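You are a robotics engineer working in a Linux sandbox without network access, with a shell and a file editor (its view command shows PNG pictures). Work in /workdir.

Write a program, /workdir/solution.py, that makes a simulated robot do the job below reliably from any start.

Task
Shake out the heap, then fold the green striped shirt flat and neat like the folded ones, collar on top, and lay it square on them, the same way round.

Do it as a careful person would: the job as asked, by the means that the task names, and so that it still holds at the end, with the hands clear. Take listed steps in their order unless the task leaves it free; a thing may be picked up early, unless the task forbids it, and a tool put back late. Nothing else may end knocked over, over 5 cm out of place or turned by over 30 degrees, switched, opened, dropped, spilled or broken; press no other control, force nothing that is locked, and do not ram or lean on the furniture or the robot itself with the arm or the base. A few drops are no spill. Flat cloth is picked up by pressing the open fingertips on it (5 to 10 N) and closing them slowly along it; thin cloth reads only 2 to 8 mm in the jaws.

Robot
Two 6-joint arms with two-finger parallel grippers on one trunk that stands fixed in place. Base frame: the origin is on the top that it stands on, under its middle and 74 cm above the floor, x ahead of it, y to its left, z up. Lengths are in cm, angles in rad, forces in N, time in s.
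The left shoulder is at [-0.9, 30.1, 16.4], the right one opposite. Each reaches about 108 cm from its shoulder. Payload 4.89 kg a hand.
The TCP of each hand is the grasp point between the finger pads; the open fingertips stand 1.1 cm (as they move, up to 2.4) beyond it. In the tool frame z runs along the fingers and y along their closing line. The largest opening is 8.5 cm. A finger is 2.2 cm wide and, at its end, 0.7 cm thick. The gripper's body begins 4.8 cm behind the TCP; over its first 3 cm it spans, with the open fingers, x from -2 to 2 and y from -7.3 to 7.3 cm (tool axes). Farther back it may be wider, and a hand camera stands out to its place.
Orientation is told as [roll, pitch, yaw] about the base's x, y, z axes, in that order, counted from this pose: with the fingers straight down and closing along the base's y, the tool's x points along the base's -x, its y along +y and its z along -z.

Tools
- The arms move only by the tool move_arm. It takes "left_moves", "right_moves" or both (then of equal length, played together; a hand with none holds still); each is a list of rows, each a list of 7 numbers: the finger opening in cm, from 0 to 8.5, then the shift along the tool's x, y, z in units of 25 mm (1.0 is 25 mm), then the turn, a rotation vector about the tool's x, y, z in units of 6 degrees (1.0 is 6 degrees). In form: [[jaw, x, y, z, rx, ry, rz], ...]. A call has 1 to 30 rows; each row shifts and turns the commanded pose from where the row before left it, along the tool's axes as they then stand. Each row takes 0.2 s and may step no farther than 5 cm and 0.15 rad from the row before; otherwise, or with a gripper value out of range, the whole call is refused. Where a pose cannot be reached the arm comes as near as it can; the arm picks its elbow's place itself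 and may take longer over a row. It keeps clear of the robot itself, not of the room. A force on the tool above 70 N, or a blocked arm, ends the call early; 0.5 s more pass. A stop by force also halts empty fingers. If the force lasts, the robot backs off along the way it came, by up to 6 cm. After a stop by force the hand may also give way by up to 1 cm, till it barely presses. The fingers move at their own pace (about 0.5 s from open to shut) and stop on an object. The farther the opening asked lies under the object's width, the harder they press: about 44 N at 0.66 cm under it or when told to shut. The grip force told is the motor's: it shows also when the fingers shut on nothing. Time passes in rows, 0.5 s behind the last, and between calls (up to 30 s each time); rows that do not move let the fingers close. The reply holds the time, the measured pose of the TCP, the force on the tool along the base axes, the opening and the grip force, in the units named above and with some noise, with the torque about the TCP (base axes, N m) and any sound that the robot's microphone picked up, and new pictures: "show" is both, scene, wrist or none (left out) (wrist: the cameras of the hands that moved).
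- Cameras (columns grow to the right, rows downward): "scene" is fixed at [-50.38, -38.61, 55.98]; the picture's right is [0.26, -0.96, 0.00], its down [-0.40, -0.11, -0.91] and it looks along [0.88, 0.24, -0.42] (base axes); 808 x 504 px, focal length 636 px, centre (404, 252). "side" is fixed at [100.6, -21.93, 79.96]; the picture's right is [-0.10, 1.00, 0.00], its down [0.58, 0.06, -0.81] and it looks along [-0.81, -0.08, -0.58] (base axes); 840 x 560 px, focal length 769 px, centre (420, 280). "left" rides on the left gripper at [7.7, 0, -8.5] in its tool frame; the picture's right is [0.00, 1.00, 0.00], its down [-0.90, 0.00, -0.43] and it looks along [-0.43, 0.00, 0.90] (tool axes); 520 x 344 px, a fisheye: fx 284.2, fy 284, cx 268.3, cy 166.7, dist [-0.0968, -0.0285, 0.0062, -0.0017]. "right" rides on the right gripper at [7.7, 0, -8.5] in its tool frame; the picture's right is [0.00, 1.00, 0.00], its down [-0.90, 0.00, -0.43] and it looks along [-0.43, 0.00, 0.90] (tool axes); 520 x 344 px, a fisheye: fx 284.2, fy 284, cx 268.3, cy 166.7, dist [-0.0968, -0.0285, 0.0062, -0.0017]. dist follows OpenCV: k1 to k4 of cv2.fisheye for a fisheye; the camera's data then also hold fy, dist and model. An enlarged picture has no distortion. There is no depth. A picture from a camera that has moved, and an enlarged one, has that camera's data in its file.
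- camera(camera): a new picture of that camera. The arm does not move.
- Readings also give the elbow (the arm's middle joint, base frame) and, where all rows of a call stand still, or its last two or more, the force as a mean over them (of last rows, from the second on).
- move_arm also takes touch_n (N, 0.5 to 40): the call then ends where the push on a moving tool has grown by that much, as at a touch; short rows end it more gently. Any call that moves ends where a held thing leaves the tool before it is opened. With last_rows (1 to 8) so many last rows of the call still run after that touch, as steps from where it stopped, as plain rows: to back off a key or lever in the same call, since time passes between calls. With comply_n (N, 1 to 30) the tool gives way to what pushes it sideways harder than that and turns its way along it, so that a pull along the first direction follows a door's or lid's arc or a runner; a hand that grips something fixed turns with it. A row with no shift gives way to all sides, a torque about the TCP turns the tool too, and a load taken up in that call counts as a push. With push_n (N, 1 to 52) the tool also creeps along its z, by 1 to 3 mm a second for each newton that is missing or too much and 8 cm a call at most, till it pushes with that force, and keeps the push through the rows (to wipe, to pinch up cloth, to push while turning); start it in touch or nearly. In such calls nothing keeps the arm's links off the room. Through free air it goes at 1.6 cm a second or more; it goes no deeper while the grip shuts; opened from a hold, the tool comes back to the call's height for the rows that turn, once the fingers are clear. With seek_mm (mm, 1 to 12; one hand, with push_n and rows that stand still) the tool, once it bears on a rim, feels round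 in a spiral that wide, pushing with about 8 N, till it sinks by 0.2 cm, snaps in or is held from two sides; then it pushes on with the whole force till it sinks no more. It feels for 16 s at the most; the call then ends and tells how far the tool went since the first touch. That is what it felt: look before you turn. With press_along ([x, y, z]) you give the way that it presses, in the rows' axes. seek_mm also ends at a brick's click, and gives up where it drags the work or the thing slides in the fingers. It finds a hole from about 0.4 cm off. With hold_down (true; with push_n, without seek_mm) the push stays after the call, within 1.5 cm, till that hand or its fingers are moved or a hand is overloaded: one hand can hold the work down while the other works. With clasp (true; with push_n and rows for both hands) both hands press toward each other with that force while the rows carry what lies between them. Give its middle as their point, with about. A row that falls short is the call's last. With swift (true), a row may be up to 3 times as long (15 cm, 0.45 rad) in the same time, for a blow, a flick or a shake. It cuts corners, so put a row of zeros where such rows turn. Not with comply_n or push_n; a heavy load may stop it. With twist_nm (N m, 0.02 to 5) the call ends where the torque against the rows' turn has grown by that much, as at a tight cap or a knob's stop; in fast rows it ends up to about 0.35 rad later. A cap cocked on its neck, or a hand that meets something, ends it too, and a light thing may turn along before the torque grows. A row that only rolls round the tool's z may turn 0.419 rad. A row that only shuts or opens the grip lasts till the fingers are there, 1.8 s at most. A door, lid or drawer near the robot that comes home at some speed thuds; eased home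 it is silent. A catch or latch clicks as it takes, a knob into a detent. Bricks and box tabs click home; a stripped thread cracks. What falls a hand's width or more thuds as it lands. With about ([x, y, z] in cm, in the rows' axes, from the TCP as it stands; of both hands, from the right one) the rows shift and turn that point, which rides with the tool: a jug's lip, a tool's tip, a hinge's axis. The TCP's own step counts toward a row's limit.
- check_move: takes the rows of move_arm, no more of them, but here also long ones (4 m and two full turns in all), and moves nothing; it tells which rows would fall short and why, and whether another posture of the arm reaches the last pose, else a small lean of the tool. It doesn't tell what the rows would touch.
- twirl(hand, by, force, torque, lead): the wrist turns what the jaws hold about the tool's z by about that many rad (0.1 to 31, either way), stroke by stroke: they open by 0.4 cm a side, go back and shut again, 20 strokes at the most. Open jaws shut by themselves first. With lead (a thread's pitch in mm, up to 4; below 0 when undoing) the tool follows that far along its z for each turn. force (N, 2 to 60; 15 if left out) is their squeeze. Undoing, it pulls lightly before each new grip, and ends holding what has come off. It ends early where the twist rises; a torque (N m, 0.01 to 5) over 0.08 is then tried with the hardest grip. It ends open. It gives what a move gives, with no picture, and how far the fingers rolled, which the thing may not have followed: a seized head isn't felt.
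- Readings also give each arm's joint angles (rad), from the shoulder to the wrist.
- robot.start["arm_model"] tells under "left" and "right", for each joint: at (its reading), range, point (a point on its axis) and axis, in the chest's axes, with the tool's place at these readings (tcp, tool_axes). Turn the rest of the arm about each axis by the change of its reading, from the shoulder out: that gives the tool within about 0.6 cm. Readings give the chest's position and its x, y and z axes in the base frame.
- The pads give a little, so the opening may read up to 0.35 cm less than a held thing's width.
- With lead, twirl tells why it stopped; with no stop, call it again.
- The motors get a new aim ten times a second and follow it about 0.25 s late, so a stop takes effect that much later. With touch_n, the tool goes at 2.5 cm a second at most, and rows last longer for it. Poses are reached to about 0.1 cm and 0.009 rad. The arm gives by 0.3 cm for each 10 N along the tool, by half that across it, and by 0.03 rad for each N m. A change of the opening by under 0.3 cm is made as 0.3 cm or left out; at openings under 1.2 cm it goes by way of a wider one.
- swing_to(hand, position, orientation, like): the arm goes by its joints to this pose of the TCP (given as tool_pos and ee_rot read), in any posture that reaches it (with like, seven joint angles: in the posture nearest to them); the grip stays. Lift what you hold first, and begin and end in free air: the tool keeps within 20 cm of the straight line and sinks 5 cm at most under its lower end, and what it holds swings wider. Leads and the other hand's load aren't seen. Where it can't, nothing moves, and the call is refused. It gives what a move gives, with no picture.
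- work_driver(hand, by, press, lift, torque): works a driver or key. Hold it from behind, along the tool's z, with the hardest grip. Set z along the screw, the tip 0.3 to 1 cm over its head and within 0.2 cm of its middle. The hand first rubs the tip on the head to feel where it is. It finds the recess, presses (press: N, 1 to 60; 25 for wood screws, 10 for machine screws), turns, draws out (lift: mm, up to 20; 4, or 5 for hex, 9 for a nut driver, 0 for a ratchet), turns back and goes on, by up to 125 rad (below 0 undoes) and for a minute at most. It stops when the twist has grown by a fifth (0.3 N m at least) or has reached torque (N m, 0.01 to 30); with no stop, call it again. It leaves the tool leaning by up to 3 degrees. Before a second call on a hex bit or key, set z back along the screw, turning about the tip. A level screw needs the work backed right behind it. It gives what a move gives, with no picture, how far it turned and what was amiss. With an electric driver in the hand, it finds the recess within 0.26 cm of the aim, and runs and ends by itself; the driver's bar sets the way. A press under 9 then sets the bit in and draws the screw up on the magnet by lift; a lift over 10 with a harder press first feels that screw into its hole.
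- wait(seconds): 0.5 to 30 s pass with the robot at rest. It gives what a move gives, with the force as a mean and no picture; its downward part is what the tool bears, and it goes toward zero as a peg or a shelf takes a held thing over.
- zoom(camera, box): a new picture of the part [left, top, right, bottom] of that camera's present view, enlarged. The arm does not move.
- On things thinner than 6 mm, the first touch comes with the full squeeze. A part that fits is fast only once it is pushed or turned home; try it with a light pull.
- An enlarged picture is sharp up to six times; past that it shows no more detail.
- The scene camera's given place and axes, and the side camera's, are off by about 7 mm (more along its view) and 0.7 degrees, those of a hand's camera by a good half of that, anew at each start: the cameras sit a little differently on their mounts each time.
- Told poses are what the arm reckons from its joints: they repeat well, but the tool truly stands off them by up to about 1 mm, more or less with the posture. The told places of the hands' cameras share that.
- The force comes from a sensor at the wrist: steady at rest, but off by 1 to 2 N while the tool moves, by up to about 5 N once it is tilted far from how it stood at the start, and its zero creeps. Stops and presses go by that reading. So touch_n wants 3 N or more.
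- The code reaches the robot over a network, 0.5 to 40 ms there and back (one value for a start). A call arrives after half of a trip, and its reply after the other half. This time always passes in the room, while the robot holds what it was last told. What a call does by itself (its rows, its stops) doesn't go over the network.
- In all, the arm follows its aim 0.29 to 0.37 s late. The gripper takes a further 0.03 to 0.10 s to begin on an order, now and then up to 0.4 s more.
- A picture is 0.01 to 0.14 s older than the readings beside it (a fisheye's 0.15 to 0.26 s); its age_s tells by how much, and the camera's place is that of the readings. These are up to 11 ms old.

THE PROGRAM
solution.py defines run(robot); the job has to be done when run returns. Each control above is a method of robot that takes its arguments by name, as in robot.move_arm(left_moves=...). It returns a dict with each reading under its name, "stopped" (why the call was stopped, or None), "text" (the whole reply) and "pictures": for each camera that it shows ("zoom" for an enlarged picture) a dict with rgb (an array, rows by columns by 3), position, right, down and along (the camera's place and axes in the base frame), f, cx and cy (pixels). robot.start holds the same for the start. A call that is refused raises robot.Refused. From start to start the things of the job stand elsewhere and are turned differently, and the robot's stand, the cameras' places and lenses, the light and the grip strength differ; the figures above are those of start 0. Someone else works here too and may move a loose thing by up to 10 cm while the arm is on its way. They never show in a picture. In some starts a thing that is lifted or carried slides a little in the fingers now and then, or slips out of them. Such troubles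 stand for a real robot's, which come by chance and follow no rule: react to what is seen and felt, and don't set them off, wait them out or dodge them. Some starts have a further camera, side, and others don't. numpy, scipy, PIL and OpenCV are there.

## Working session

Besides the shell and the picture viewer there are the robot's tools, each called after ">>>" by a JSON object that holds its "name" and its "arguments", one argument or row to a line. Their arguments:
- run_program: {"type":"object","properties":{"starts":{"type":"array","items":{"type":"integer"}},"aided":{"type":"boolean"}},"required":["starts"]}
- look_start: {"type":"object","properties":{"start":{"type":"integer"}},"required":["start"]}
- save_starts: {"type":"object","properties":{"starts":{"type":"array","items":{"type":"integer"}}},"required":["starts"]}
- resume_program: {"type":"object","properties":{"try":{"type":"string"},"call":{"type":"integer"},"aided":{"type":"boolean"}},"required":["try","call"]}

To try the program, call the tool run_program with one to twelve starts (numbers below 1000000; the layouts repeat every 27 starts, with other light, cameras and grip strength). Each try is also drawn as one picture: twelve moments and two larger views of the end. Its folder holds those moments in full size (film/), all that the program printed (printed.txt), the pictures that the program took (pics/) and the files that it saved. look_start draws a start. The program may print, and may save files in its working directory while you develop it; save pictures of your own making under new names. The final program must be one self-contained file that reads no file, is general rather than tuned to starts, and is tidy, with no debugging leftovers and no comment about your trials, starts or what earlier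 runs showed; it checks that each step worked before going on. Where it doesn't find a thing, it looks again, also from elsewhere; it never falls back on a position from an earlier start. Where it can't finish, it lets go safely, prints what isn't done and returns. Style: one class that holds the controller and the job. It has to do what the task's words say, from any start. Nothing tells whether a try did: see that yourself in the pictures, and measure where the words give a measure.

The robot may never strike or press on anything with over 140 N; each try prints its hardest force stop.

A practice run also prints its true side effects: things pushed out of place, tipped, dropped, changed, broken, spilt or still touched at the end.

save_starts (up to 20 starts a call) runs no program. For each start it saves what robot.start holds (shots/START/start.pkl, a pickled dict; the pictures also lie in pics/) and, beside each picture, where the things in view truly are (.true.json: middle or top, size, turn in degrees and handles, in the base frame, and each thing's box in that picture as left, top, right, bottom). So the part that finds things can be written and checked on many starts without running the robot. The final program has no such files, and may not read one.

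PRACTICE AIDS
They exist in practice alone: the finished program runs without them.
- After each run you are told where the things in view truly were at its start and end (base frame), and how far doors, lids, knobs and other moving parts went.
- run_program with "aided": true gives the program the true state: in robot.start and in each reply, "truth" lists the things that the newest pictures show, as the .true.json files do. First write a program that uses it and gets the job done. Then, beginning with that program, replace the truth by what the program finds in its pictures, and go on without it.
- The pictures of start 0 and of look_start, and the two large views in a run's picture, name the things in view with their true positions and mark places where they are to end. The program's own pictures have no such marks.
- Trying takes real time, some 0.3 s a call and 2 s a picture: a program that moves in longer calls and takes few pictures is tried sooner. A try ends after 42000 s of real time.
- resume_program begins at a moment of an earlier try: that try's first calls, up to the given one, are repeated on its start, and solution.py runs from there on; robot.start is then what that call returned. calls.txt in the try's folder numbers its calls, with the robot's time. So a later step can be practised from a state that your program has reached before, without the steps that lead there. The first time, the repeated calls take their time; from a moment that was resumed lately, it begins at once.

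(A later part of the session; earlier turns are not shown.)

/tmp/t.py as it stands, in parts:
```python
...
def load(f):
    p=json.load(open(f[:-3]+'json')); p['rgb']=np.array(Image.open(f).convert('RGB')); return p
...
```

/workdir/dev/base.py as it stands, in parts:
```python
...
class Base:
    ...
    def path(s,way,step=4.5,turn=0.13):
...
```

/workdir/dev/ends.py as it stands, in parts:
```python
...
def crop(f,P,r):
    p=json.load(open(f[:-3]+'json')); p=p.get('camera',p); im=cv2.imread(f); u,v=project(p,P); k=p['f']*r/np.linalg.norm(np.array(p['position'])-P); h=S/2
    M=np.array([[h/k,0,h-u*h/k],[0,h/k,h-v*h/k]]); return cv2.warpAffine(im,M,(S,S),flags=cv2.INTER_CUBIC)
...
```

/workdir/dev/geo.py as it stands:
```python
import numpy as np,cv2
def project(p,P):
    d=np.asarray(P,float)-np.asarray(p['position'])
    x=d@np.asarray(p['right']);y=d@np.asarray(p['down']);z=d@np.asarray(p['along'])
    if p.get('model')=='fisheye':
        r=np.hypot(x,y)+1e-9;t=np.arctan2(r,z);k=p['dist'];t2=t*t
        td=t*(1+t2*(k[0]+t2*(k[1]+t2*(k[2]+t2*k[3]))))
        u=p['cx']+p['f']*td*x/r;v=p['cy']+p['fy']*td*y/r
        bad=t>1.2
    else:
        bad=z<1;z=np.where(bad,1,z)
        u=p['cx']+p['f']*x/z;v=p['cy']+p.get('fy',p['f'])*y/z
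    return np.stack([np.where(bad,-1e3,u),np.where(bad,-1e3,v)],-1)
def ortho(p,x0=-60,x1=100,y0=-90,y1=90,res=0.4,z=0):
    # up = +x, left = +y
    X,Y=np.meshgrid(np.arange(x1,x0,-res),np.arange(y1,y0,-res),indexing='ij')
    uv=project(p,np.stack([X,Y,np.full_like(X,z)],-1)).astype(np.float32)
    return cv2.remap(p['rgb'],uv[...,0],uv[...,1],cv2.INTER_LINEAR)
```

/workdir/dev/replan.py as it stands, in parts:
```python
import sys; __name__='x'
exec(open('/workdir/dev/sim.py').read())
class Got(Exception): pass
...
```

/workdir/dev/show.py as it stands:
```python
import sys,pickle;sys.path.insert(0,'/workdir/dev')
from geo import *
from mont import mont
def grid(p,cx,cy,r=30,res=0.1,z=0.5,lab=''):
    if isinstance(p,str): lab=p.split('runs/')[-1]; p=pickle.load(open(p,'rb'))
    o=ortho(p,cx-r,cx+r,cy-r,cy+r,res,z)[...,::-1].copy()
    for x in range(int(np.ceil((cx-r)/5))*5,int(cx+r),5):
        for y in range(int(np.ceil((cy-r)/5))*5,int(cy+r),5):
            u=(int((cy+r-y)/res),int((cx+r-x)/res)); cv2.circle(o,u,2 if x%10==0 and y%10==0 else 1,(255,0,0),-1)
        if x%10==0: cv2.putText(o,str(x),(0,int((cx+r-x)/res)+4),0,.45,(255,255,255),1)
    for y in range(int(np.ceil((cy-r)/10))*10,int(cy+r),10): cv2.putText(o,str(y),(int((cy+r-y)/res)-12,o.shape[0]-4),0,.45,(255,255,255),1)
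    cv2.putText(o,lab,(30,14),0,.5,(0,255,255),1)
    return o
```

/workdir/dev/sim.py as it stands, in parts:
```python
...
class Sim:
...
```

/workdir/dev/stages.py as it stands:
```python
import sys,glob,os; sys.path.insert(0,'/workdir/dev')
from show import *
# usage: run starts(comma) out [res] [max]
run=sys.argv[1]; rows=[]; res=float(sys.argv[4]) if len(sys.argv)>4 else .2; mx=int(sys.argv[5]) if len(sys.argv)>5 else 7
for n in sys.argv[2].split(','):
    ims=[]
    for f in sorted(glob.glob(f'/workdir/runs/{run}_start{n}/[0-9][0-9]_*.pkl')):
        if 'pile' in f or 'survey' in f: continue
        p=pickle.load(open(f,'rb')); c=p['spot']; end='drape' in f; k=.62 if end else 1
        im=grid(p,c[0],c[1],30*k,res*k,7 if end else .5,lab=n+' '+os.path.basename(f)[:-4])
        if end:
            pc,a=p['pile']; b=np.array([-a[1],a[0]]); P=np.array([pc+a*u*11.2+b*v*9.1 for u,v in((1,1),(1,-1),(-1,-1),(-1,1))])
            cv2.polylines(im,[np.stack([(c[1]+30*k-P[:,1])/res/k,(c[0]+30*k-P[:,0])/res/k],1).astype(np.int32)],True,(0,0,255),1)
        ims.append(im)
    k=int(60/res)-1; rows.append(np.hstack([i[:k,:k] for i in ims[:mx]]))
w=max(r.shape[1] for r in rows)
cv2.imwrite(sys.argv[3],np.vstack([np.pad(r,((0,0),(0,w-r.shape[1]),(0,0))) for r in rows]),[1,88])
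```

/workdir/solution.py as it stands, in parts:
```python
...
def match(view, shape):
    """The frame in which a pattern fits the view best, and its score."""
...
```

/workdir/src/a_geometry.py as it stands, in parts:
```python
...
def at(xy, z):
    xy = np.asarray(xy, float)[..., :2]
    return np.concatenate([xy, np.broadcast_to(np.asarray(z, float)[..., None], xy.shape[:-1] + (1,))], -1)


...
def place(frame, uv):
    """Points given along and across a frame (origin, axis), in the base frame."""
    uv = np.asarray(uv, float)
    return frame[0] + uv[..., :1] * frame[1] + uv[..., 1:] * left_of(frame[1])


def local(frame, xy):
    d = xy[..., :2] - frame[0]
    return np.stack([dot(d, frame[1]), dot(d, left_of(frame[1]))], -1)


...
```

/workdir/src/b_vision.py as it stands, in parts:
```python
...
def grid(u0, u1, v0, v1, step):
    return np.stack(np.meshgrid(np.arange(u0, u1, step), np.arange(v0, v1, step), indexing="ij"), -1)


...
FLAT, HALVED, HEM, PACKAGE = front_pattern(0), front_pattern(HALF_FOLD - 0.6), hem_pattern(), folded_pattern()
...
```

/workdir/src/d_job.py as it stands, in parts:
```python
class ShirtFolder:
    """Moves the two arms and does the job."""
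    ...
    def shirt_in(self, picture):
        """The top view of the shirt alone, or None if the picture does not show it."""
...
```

View /tmp/a.jpg

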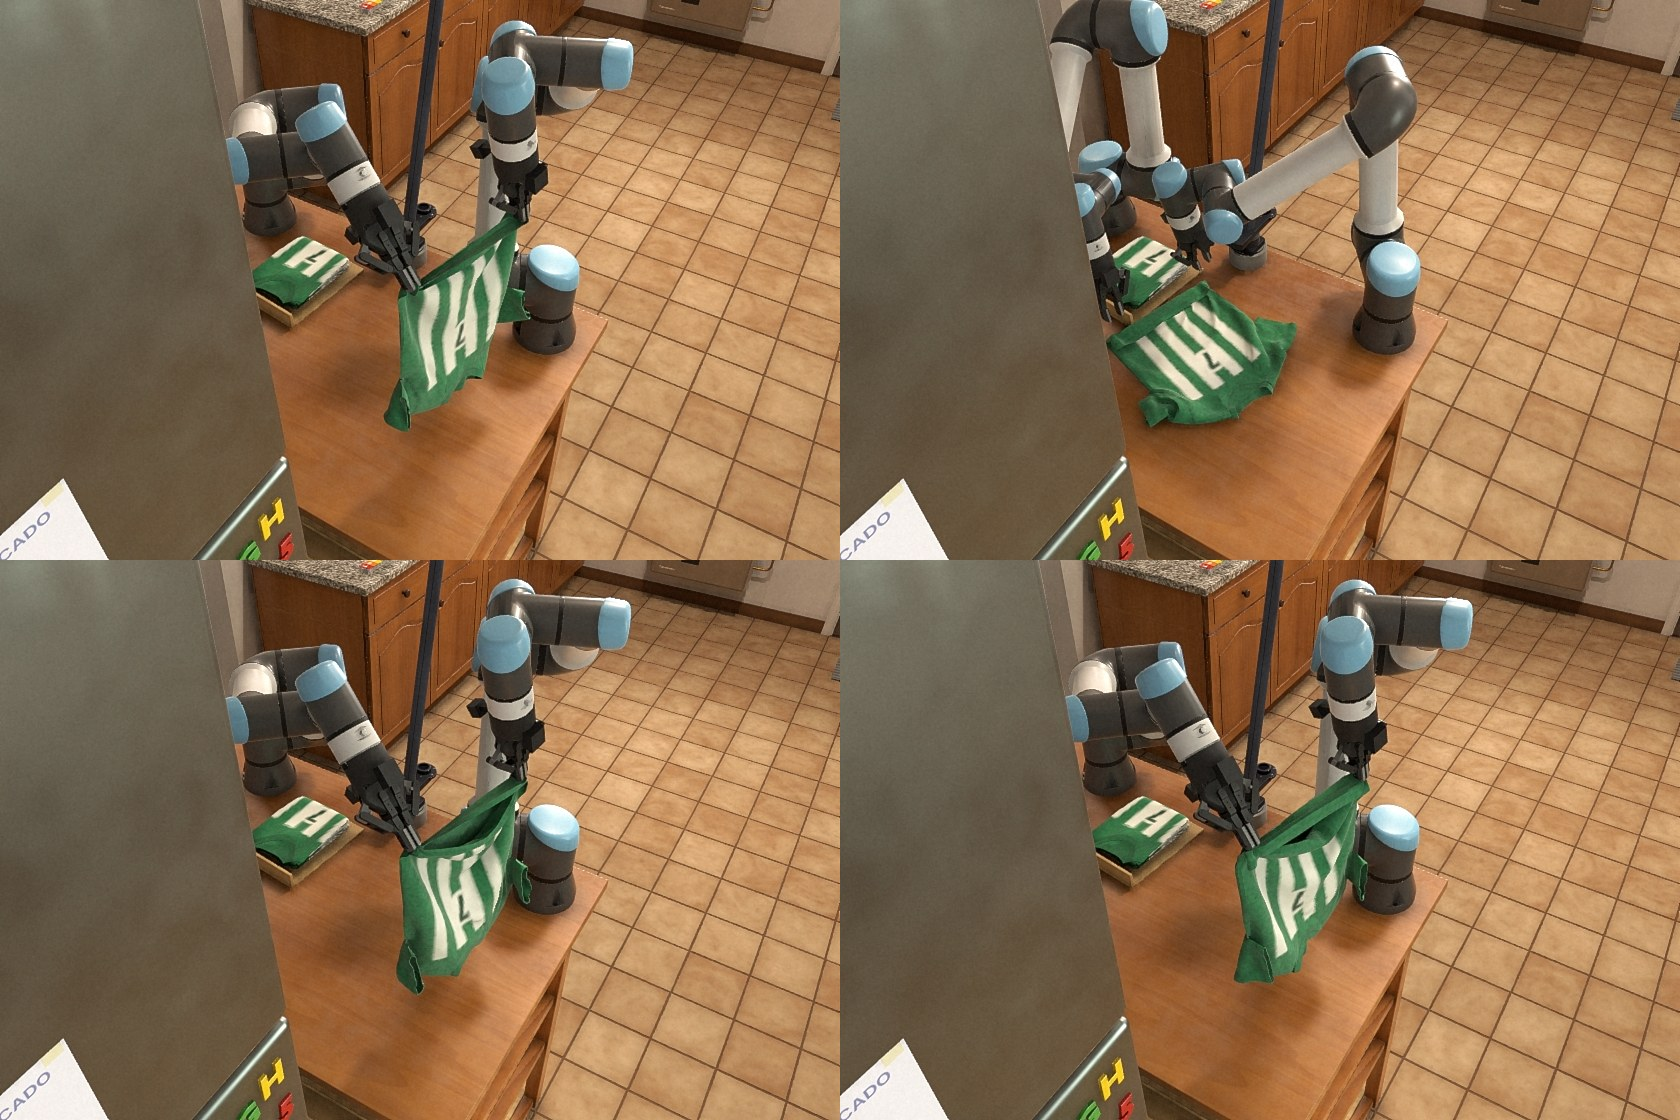

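View /tmp/b.jpg

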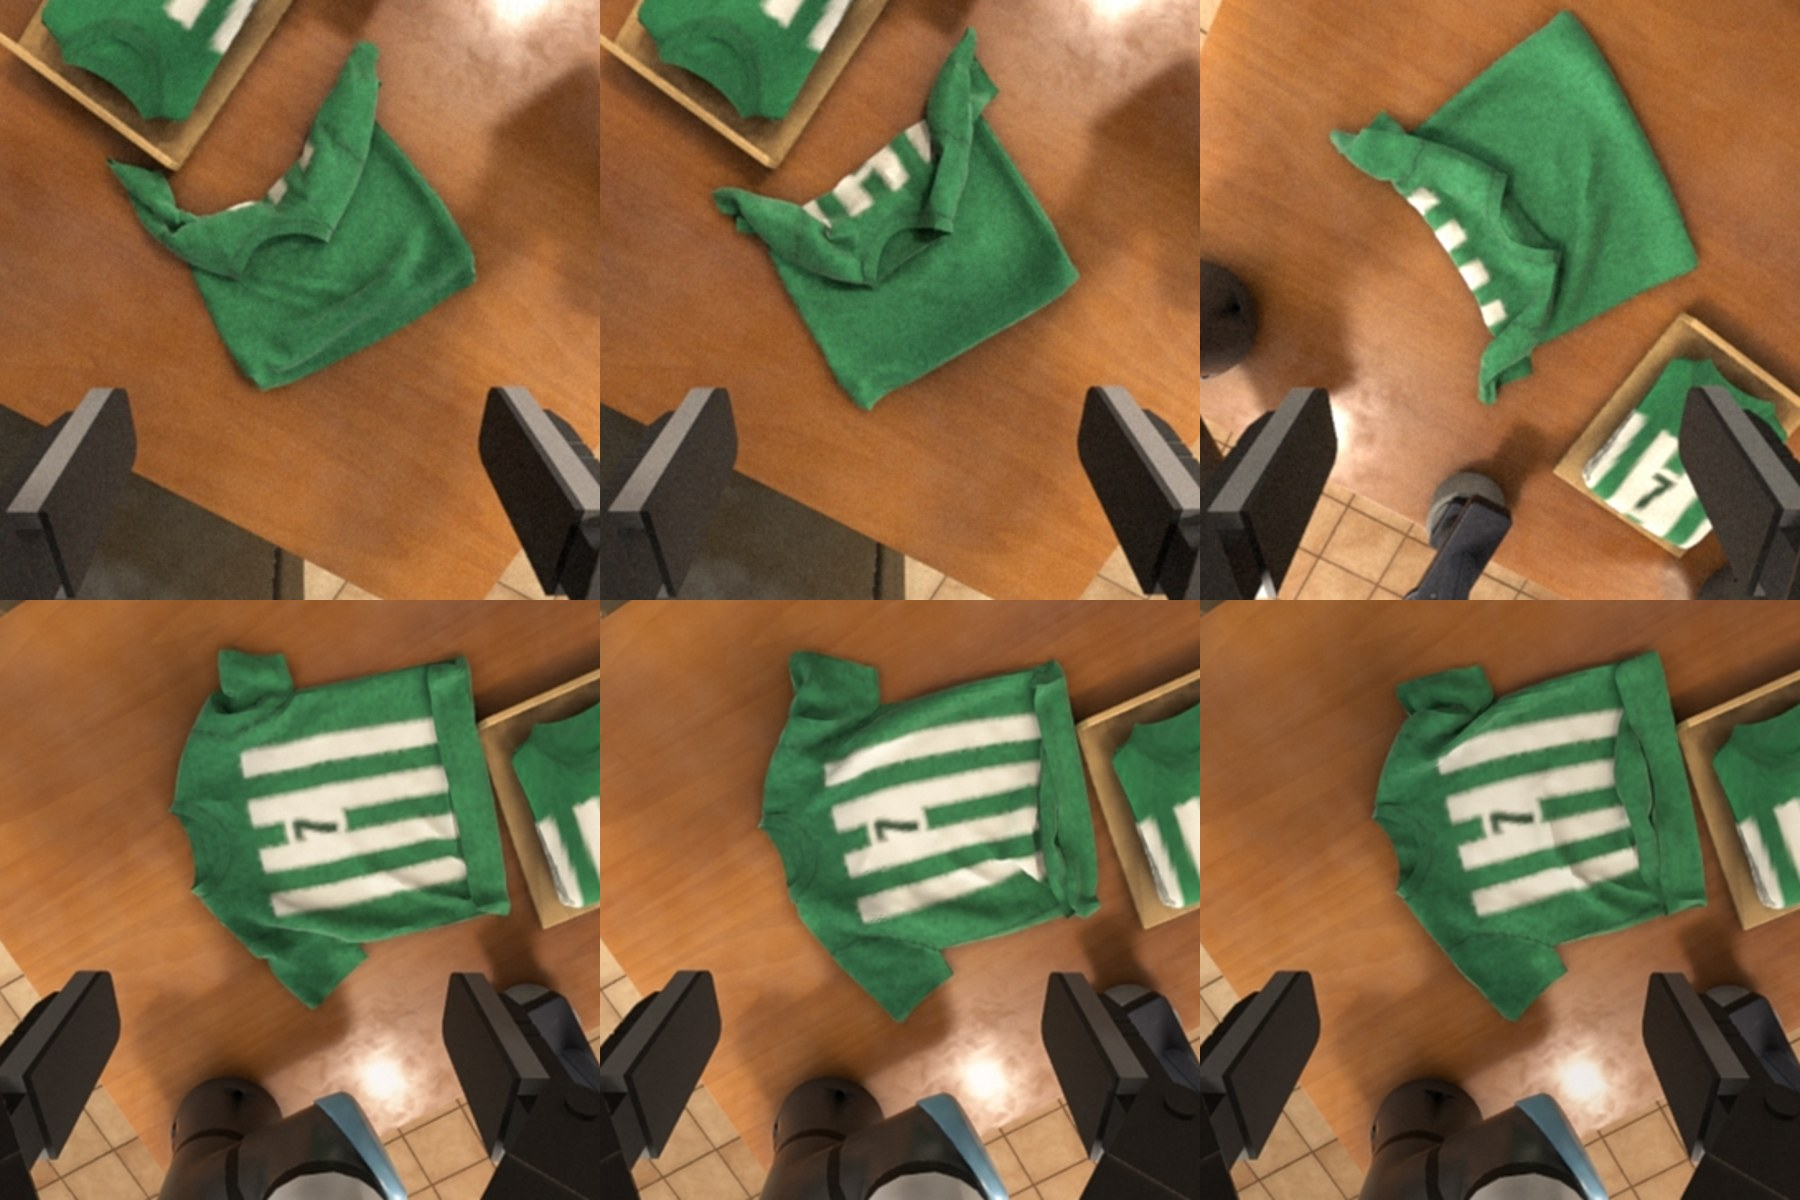

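```bash
cd /workdir; cat > dev/hems.py <<'E'
import glob,re,sys,os,numpy as np
for d in sorted(sum([glob.glob(f'/workdir/runs/{r}_start*') for r in sys.argv[1:]],[])):
    if not os.path.exists(d+'/log.txt'): continue
    lab=None; out=[]
    for l in open(d+'/log.txt'):
        m=re.match(r'\[(\w+) cost',l)
        if m: lab=m.group(1)
        if 'own' in l: C=np.array(eval(l.split('own ')[1].split(' neck')[0])); nk=np.array(eval(l.split('neck ')[1].split(' open')[0]))
        if lab=='shake' and l.startswith('[hang]') and 'own' in l:
            z=float(re.search(r'l:\[\s*\S+\s+\S+\s+([\d.]+)',l).group(1))-2.4; out.append(f'\n   hem {(z-C[:2,2]).round()} sl {(z-C[2:,2]).round()} neck {z-nk[2]:.0f}')
        if lab=='shake' and l.startswith('[free]') and 'own' in l:
            a=C[1,:2]-C[0,:2]; b=C[2:,:2].mean(0)-C[:2,:2].mean(0); out.append(f" -> hemw {np.linalg.norm(a):.0f} z {C[:2,2]} face {'+' if a[0]*b[1]-a[1]*b[0]<0 else '-'}")
        if lab=='spread' and l.startswith('[seen'): out.append(' => '+l[6:].split(' area')[0]+' u'+l.split(' u ')[1].split(']')[0])
    print(os.path.basename(d),*out)
E
python dev/hems.py 017 018 019 022; git -C /workdir log 2>/dev/null | head -3; for r in 016_start1 017_start4 018_start10; do grep -A1 "^SHAKE" runs/$r/solution.py | tail -1; done
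```

```text
017_start10 
   hem [27. 24.] sl [0. 1.] neck 11  -> hemw 32 z [0.2 1. ] face -  => (1, -1) 0.92 u[ 0.1 42.8
017_start14 
   hem [27. 27.] sl [-1.  0.] neck 12  -> hemw 31 z [0.2 1. ] face -  => (1, -1) 0.93 u[ 0.2 42.9
017_start15 
   hem [28. 26.] sl [0. 1.] neck 12  -> hemw 31 z [0.2 1. ] face -  => (1, -1) 0.91 u[ 0.2 42.7
017_start16 
   hem [26. 28.] sl [-1.  1.] neck 12  -> hemw 31 z [0.2 0.9] face -  => (1, -1) 0.76 u[ 0.1 42.5  => (1, -1) 0.80 u[ 0.6 42.2  => (1, -1) 0.78 u[ 0.3 42.1  => (1, -1) 0.81 u[-0. 42.
017_start25 
   hem [27. 28.] sl [-1.  2.] neck 12  -> hemw 31 z [0.2 0.7] face -  => (1, -1) 0.92 u[ 0.6 42.6
017_start4 
   hem [28. 28.] sl [-0.  2.] neck 12  -> hemw 32 z [0.2 1.1] face -  => (1, -1) 0.89 u[ 0.2 42.3
018_start10 
   hem [31. 26.] sl [ 0. -1.] neck 12  -> hemw 32 z [0.2 0.3] face -  => flat 0.92/0.76 u[ 0.2 42.9
018_start12 
   hem [32. 27.] sl [-1. -0.] neck 12  -> hemw 30 z [0.2 0.2] face -  => flat 0.89/0.77 u[ 0.4 42.6
018_start14 
   hem [27. 26.] sl [-1.  0.] neck 12  -> hemw 31 z [0.2 1. ] face -  => flat 0.93/0.80 u[ 0.1 42.9
018_start16 
   hem [27. 29.] sl [0. 1.] neck 12  -> hemw 31 z [0.2 0.5] face -  => flat 0.88/0.78 u[ 0.3 42.3 
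   hem [29. 32.] sl [1. 1.] neck 10  -> hemw 32 z [0.3 0.5] face -  => flat 0.91/0.78 u[ 0.3 42.7
018_start19 
   hem [25. 28.] sl [-0.  2.] neck 13  -> hemw 31 z [0.2 0.3] face -
018_start2 
   hem [28. 29.] sl [-2.  9.] neck 12  -> hemw 32 z [0.2 0.3] face +
019_start0 
   hem [31. 27.] sl [-0.  1.] neck 12 
   hem [25.  9.] sl [17.  0.] neck 18
019_start18 
   hem [27. 28.] sl [-0.  0.] neck 12  -> hemw 31 z [0.2 0.6] face -  => flat 0.90/0.76 u[-0.1 42.8
019_start19 
   hem [31. 29.] sl [-0.  0.] neck 13  -> hemw 30 z [0.2 0.2] face -  => flat 0.89/0.77 u[ 0.7 42.4
019_start2 
   hem [32. 27.] sl [-0. -0.] neck 11  -> hemw 28 z [0.1 0.3] face +  => halved 0.70/0.77 u[ 4.9 42.1 
   hem [28. 32.] sl [-1.  2.] neck 14  -> hemw 30 z [0.6 0.2] face -  => flat 0.91/0.76 u[ 0.6 42.7 
   hem [26. 30.] sl [0. 2.] neck 8  -> hemw 29 z [1.2 0.2] face -
019_start5 
   hem [28. 27.] sl [ 0. -0.] neck 12  -> hemw 31 z [0.  1.1] face -  => flat 0.89/0.79 u[ 0.6 42.3
019_start7 
   hem [27. 27.] sl [0. 3.] neck 13
022_start38 
   hem [31. 26.] sl [ 0. -0.] neck 13  -> hemw 29 z [0.2 0.2] face -  => flat 0.88/0.73 u[ 0.3 41.8 
   hem [25. 15.] sl [14.  2.] neck 10  -> hemw 26 z [0.2 0.2] face -  => flat 0.79/0.63 u[ 0.5 42.5 
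   hem [26. 30.] sl [0. 4.] neck 13  -> hemw 30 z [1.1 0.2] face -  => flat 0.80/0.72 u[ 1.  42.4 
   hem [-3. 20.] sl [ 1. 29.] neck 20  -> hemw 24 z [0.2 0.2] face +
022_start40 
   hem [30. 30.] sl [-1.  0.] neck 14  -> hemw 29 z [0.5 0.2] face +  => halved 0.72/0.77 u[ 4.6 41.7 
   hem [32. 32.] sl [-0. -0.] neck 12  -> hemw 31 z [0.2 0.6] face +  => halved 0.70/0.75 u[ 3.4 41.  
   hem [33. 33.] sl [-1.  0.] neck 10  -> hemw 32 z [0.2 0.1] face +  => halved 0.65/0.76 u[ 5.1 41.2 
   hem [33. 34.] sl [-0. -1.] neck 13  -> hemw 31 z [0.2 0.1] face +  => halved 0.63/0.75 u[ 5.7 41.3 
   hem [27.  1.] sl [12. 28.] neck 4  -> hemw 18 z [0.2 1.8] face +
022_start47 
   hem [27. 27.] sl [-1.  0.] neck 12  -> hemw 32 z [0.2 0.6] face -  => flat 0.89/0.77 u[ 0.4 42.4
022_start51 
   hem [27. 27.] sl [-0.  0.] neck 12  -> hemw 30 z [0.7 1. ] face -  => flat 0.91/0.78 u[ 0.5 42.9
022_start54 
   hem [31. 29.] sl [1. 1.] neck 12  -> hemw 30 z [1.2 0.5] face -  => flat 0.91/0.79 u[ 0.4 42.3
022_start61 
   hem [13. 12.] sl [36. -0.] neck 24  -> hemw 16 z [1.7 0.2] face - 
   hem [26.  1.] sl [22. 20.] neck 2  -> hemw 24 z [0.2 0.9] face - 
   hem [-0. 25.] sl [ 6. 14.] neck -1  -> hemw 23 z [0.7 1. ] face + 
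   hem [-1. 23.] sl [39.  2.] neck 22  -> hemw 23 z [0.9 0.2] face +  => flat 0.74/0.62 u[ 1.4 42.4 
   hem [32. 28.] sl [1. 0.] neck 7  -> hemw 29 z [0.4 0.2] face +  => halved 0.69/0.76 u[ 1.6 40.9 
   hem [30. 31.] sl [0. 0.] neck 12  -> hemw 30 z [0.3 0.2] face +
                        path=[(33, 45), (33, 34), (33, 30), (12, 9), (1.5, 3), (0, 1.5)], tilt=0.26, toe=0, firm=0.3,
                        path=[(33, 45), (33, 34), (33, 30), (12, 9), (1.5, 3), (0, 1.5)], tilt=0.26, toe=([0], [0]), firm=0.3,
                        path=[(33, 45), (33, 34), (33, 30), (12, 9), (1.5, 3), (0, 1.5)], tilt=0.26, firm=0.3, stiff=0,
```

```bash
cd /workdir; for d in runs/018_* runs/019_* runs/022_*; do grep -A6 "drape cost" $d/log.txt | cut -d'|' -f1 | grep -E "cost|shut|hang|inspect" | sed -E 's/ t=[0-9]+ r=[0-9]+//; s/[lr]:\[[^]]*\]//g; s/ +/ /g' | tr '\n' ' ' | sed "s|^|$(basename $d) |; s/\[drape/\n   [drape/g"; echo; done | grep -v '^$'; python dev/ends.py 022 54,47,51 /tmp/a.jpg; cat > dev/fin.py <<'E'
import glob,json,sys,os,numpy as np
L=json.load(open('/workdir/dev/layouts.json'))
for f in sorted(sum([glob.glob(f'/workdir/runs/{r}_start*/truth*.json') for r in sys.argv[1:]],[])):
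    T=json.load(open(f)) or []; g=next((t for t in T if t['name'].startswith('green')),None); P=[t for t in T if t['name'].startswith('folded') and t['centre'][2]>3]
    n=int(f.split('start')[1].split('/')[0]); c,y=(P[0]['centre'][:2],P[0]['yaw']) if P else L[str(n%27)]['pile']
    a=np.radians(y+90); R=np.array([[np.cos(a),np.sin(a)],[-np.sin(a),np.cos(a)]]); F=lambda p:((np.array(p)[...,:2]-c)@R.T).round(1).tolist()
    print(f.split('runs/')[1],'centre',F(g['centre']),'corners',F(g['corners']),'neck',F(g['neck']),'top',g['top_z'],{k:v for k,v in g.items() if k not in('name','centre','corners','neck','top_z','own_corners','box')})
E
python dev/fin.py 022
```

```text
018_start10 
   [drape cost 0.9 left sw0 [15 0]/[15 14] right sw0 [0 0]/[ 0 15]]  [shut True] w=0.63 g=7 F=[1 0 9] w=0.63 g=16 F=[-2 -2 11]  [hang] w=0.59 g=4 F=[ 0 -1 0] w=0.63 g=15 F=[ 0 0 -1]  
018_start12 
   [drape cost 3.4 right sw0 [15 0]/[ 15 -14] left sw0 [0 0]/[ 0 30]]  [shut True] w=0.68 g=12 F=[ 3 0 12] w=0.65 g=17 F=[-3 -2 18]  [hang] w=0.68 g=11 F=[ 4 -2 0] w=0.61 g=16 F=[0 0 0]  
018_start14 
   [drape cost 1.9 left sw0 [15 0]/[ 0 45] right sw0 [0 0]/[ 0 15]]  [shut True] w=0.8 g=11 F=[-2 -2 12] w=0.76 g=13 F=[ 1 4 14]  [hang] w=0.76 g=11 F=[ 0 0 -1] w=0.72 g=10 F=[1 1 0]  
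019_start18 
   [drape cost 10.2 right sw0 [30 0]/[ 0 60] left sw0 [0 0]/[-15 0]]  [shut True] w=0.63 g=25 F=[-2 0 13] w=0.6 g=19 F=[ 2 1 10]  [hang] w=0.57 g=39 F=[ 2 5 -1] w=0.51 g=39 F=[ 0 -5 0]  
019_start19 
   [drape cost 4.4 right sw0 [30 0]/[30 26] left sw0 [0 0]/[ 0 15]]  [shut True] w=0.77 g=13 F=[-2 -1 10] w=0.68 g=16 F=[2 0 6]  [hang] w=0.73 g=12 F=[0 1 0] w=0.64 g=15 F=[ 0 1 -1]  
019_start2 
   [drape cost 1.8 left sw0 [15 0]/[15 14] right sw0 [0 0]/[ 0 30]]  [shut False] w=0.68 g=20 F=[ 4 -3 12] w=0.4 g=35 F=[-5 -1 19]  [shake cost 0.7 left sw0 [0 0]/[ 0 15] right sw0 [0 0]/[ 0 15]]  
019_start5 
   [drape cost 1.9 left sw0 [15 0]/[15 29] right sw0 [0 0]/[ 0 30]]  [shut True] w=0.65 g=27 F=[-2 -4 16] w=0.87 g=6 F=[ 0 5 15]  [hang] w=0.65 g=26 F=[-1 -2 -1] w=0.53 g=42 F=[2 1 0]  
022_start38 
   [drape cost 3.5 right sw0 [15 0]/[30 26] left sw0 [0 0]/[15 29]]  [shut False] w=0.53 g=10 F=[ 4 -1 12] w=0.65 g=24 F=[-3 0 16]  [shake cost 3.4 left sw0 [0 0]/[-15 0] right sw0 [30 0]/[ 15 -14]]  
022_start47 
   [drape cost 8.3 right sw20 [14 -5]/[-15 48] left sw0 [-15 0]/[-15 0]]  [shut True] w=0.65 g=33 F=[-3 0 9] w=0.59 g=31 F=[ 0 3 13]  [hang] w=0.56 g=29 F=[ 0 2 -1] w=0.56 g=28 F=[-5 -1 -4]  
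022_start51 
   [drape cost 7.6 left sw0 [15 0]/[15 29] right sw0 [0 0]/[ 0 30]]  [shut False] w=0.64 g=21 F=[ 3 -3 13] w=0.48 g=35 F=[-2 1 10]  
   [drape cost 2.9 left sw0 [15 0]/[15 29] right sw0 [0 0]/[ 0 30]]  [shut True] w=0.72 g=22 F=[ 2 -2 11] w=0.64 g=27 F=[-6 -8 42]  [hang] w=0.67 g=22 F=[ 0 0 -1] w=0.61 g=26 F=[1 1 0]  
022_start54 
   [drape cost 1.1 right sw0 [15 0]/[ 15 -14] left sw0 [0 0]/[ 0 -15]]  [shut True] w=0.67 g=31 F=[ 0 -4 16] w=0.6 g=34 F=[ 2 3 13]  [hang] w=0.6 g=28 F=[0 0 0] w=0.55 g=34 F=[ 0 1 -1]  
022_start47/truth07.json centre [-0.9, -0.8] corners [[9.0, -9.9], [9.7, 7.9], [-10.3, 8.1], [-11.1, -9.6]] neck [11.0, -0.6] top 9.5 {'lies_open': 0.29}
022_start51/truth09.json centre [-1.5, 1.4] corners [[9.9, -7.2], [10.0, 9.6], [-10.9, 10.1], [-10.5, -6.2]] neck [8.9, -0.2] top 9.6 {'lies_open': 0.27}
022_start54/truth07.json centre [-1.0, -0.3] corners [[10.3, -8.6], [9.5, 7.8], [-11.0, 6.2], [-11.3, -9.1]] neck [9.9, -1.6] top 9.5 {'lies_open': 0.26}
```

View /tmp/a.jpg

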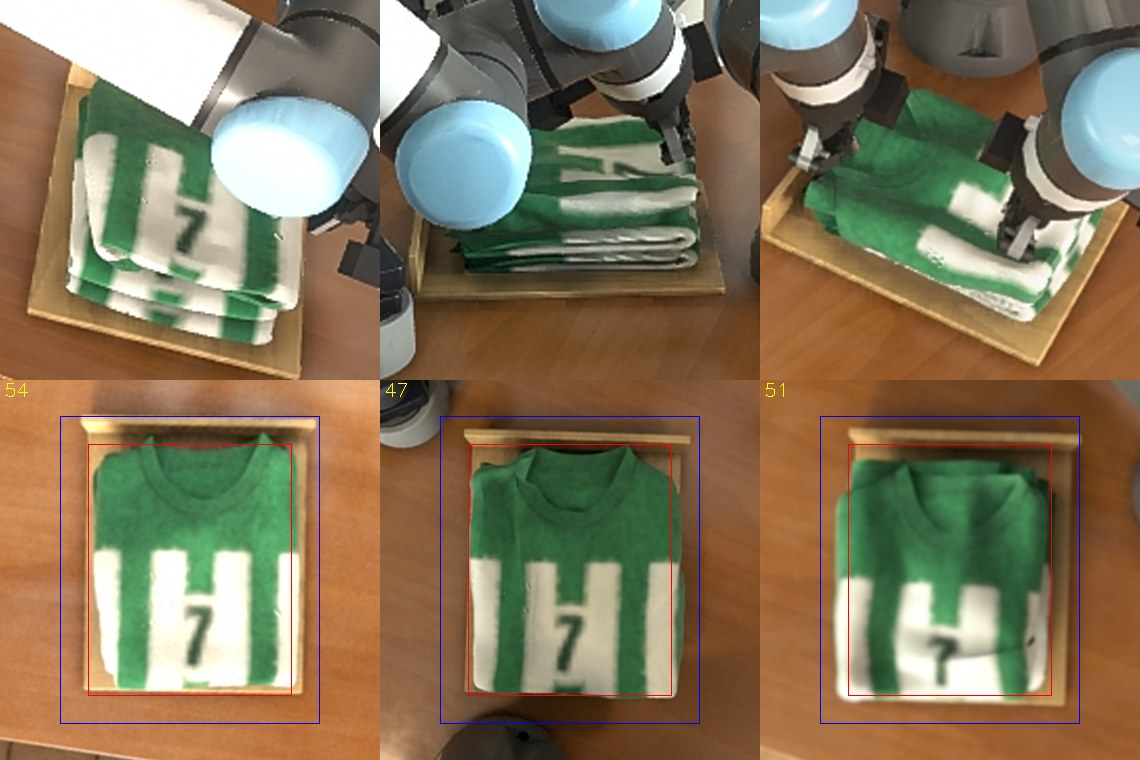

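```bash
cd /workdir; ls runs/022_start54/film; python - <<'E'
from PIL import Image
import glob,json,pickle,numpy as np,sys
sys.path.insert(0,'dev')
from geo import project
W=Image.new('RGB',(1800,1200)); k=0
for d in ['022_start54','022_start47','022_start51','019_start18','019_start19','019_start5']:
    p=pickle.load(open(sorted(glob.glob(f'runs/{d}/*_drape.pkl'))[-1],'rb')); c=np.r_[p['pile'][0],6]
    cam=json.load(open(f'runs/{d}/pics/000_scene.json')); u,v=project(cam,c); r=cam['f']*20/np.linalg.norm(np.array(cam['position'])-c)
    im=Image.open(sorted(glob.glob(f'runs/{d}/film/*'))[-1]); print(im.size,u,v,r)
    im=Image.open(sorted(glob.glob(f'runs/{d}/film/*'))[11]); s=im.size[0]/808
    W.paste(im.crop((s*(u-r),s*(v-r),s*(u+r),s*(v+r))).resize((600,600),Image.BICUBIC),((k%3)*600,(k//3)*600)); k+=1
W.save('/tmp/a.jpg',quality=88)
E
python dev/stages.py 022 51,54,47 /tmp/b.jpg .22 7
```

```text
00_0s.png
01_14s.png
02_27s.png
03_44s.png
04_57s.png
05_70s.png
06_81s.png
07_101s.png
08_115s.png
09_129s.png
10_139s.png
11_148s.png
(640, 400) 767.614572688115 451.2849113042745 151.6818192002873
(640, 400) 169.90037662060678 312.6263128930159 100.03866181010704
(640, 400) 543.9626913173688 302.72835182528934 133.66876013337992
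(640, 400) 516.1457572293396 289.68361574433453 103.04370140354136
(640, 400) 777.5439588332254 540.0071190053159 219.48309249352488
(640, 400) 702.2143754666038 346.1471891848788 142.2886340550306
```

View /tmp/a.jpg

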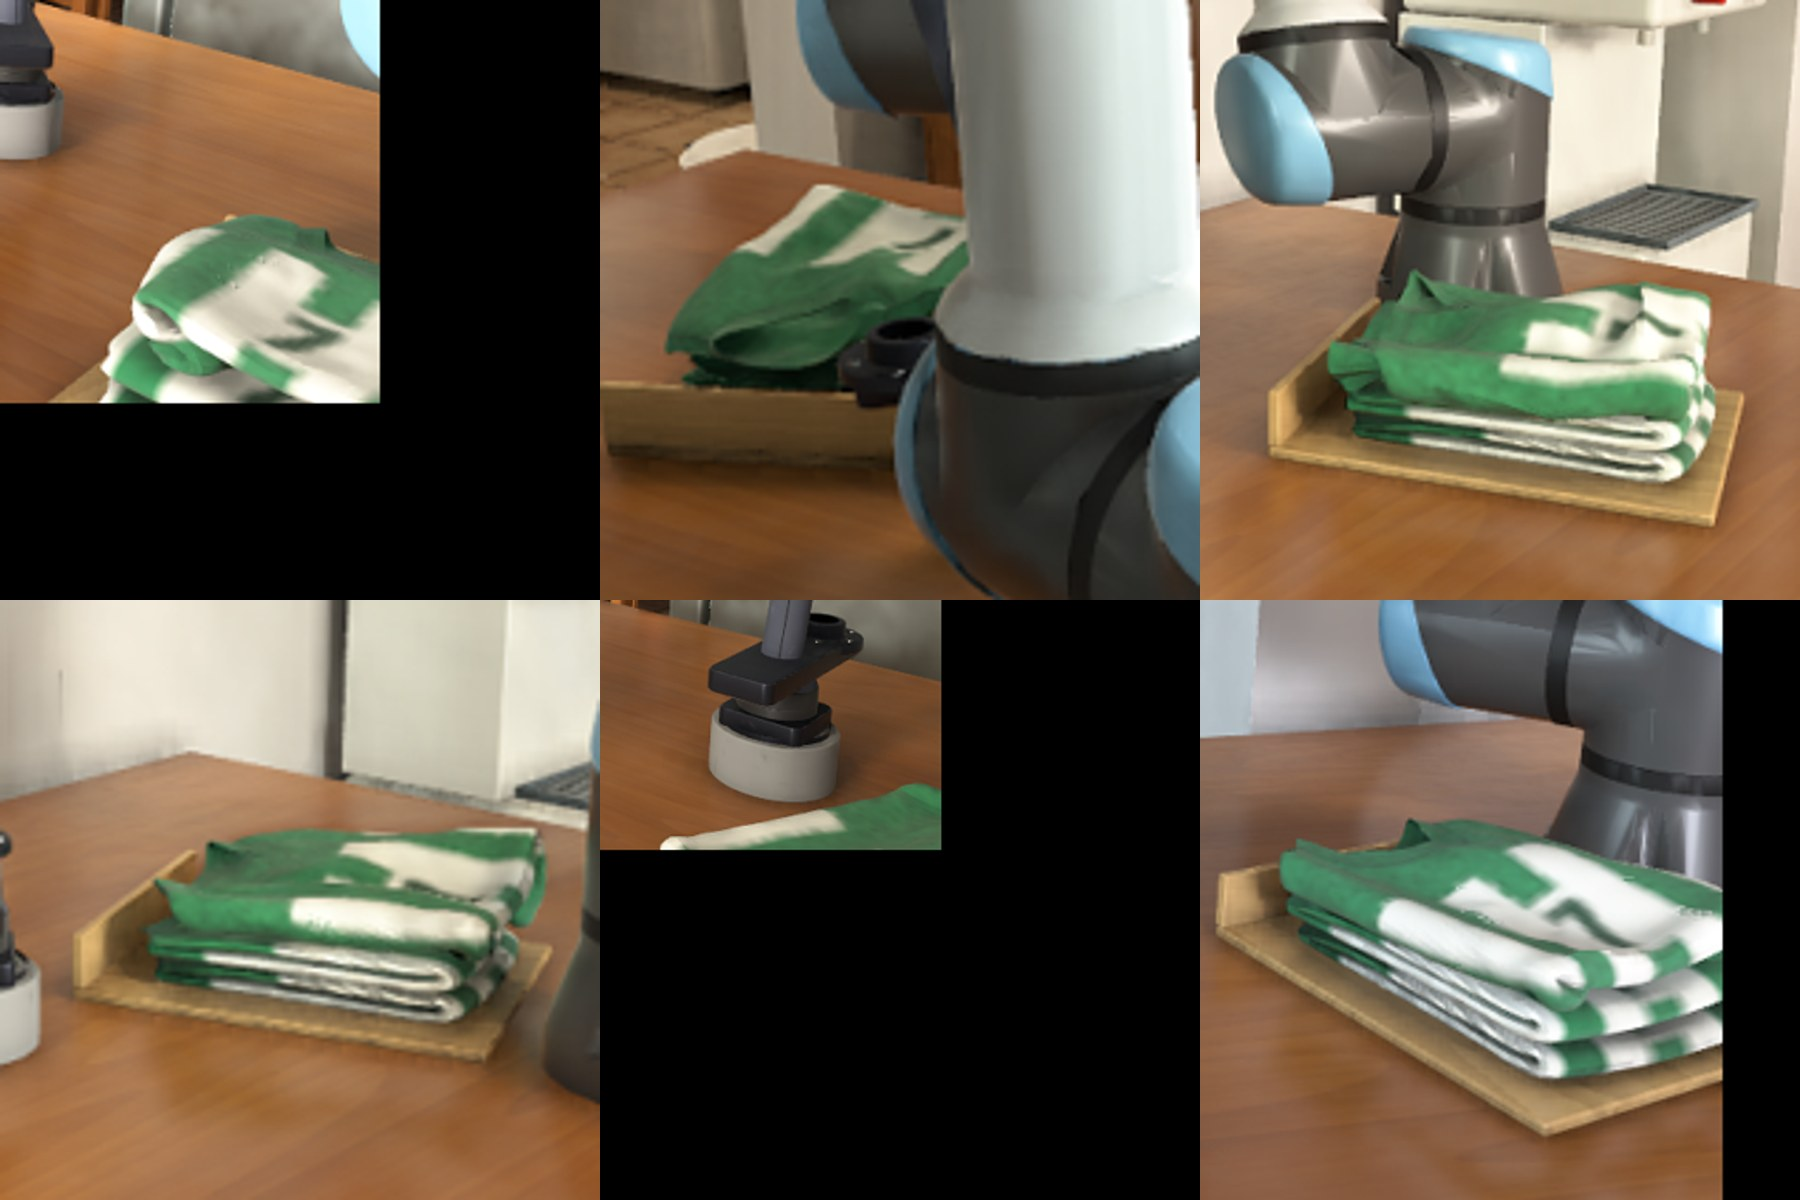

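View /tmp/b.jpg

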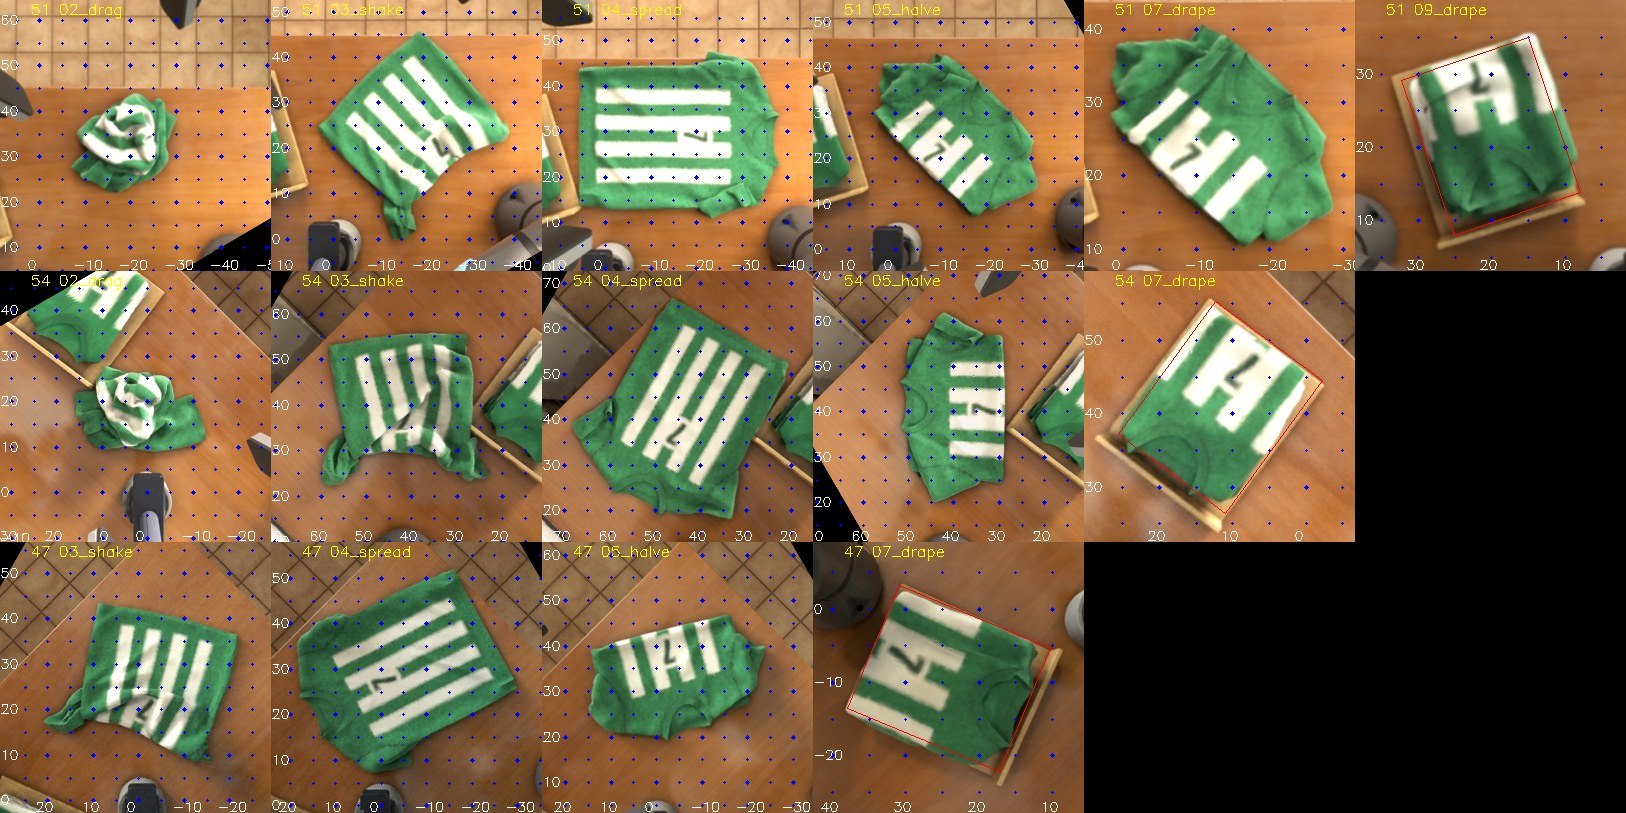

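```bash
cd /workdir; cat > /tmp/t.py <<'E'
__name__='x'
exec(open('/workdir/dev/sim.py').read())
import glob,re
cols=[]
for d,a,b in (('019_start2',None,None),('022_start38',None,None),('022_start51',None,None)):
    fs=sorted(glob.glob(f'/workdir/runs/{d}/[0-9][0-9]_*.pkl')); i=next(i for i,f in enumerate(fs) if 'halve' in f); j=next(i for i,f in enumerate(fs) if 'drape' in f)
    p=pickle.load(open(fs[i],'rb')); s=ShirtFolder(Sim(0)); s.table,s.pile=p['table'],p['pile']; fr,_=match(s.shirt_in(p['fish']),HALVED)
    L=open(f'/workdir/runs/{d}/log.txt').read().split('drape cost')[1].split('\n'); l=next(l for l in L if l.startswith('[shut'))
    print(d,[x.split('] t=')[0] for x in L if x.startswith('[seen')][:1])
    for x in L[:4]: print('   hem corners',local(fr,np.array(eval(x.split('own ')[1].split(' neck')[0]))[:2]).round(1).tolist(),x[:8])
    G=[(np.array(m[0].split(),float)[:2],m[1]) for m in re.findall(r'[lr]:\[([^]]*)\] w=(\S+)',l)]
    ims=[]
    for f in (fs[i],fs[j]):
        p=pickle.load(open(f,'rb')); uv=grid(17,48,-25,25,.08)[::-1]; x,y=project(p,at(place(fr,uv),.7)); im=cv2.remap(p['rgb'],x.astype('f'),y.astype('f'),2)
        im=np.clip(im*1.35,0,255).astype(np.uint8)
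        for g,w in G:
            u,v=local(fr,g); c=(int((v+25)/.08),int((48-u)/.08)); cv2.circle(im,c,4,(255,0,0),-1); cv2.putText(im,w,c,0,.6,(255,255,0),1)
        ims.append(im)
    cols.append(np.vstack(ims))
cv2.imwrite('/tmp/a.jpg',np.hstack(cols)[...,::-1])
E
python /tmp/t.py
```

```text
019_start2 ['[seen halved 0.43/0.78 area 734 [None, [-16.0, 12.9], [-20.8, 16.7]] u [19.6 43.8]']
   hem corners [[33.4, 12.7], [32.8, -13.5]]  1.8 lef
   hem corners [[33.0, 12.6], [33.0, -13.3]] [push] t
   hem corners [[33.1, 11.8], [33.5, -11.9]] [shut Fa
   hem corners [[33.1, 11.8], [33.5, -11.9]] [laid] t
022_start38 ['[seen halved 0.41/0.68 area 684 [None, [-15.7, 12.3], [-17.6, 16.4]] u [19.1 43.5]']
   hem corners [[30.2, 14.1], [33.1, -12.3]]  3.5 rig
   hem corners [[30.2, 14.1], [33.1, -12.3]] [push] t
   hem corners [[30.2, 14.0], [33.4, -10.6]] [shut Fa
   hem corners [[30.2, 14.0], [33.4, -10.6]] [laid] t
022_start51 ['[seen halved 0.41/0.83 area 704 [None, [-16.1, 12.8], [-21.3, 16.9]] u [21.5 43.3]']
   hem corners [[40.3, 14.6], [38.6, -11.8]]  7.6 lef
   hem corners [[40.5, 15.0], [38.6, -11.8]] [push] t
   hem corners [[40.5, 14.9], [38.6, -11.8]] [push] t
   hem corners [[41.1, 12.6], [38.8, -9.7]] [shut Fa
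```

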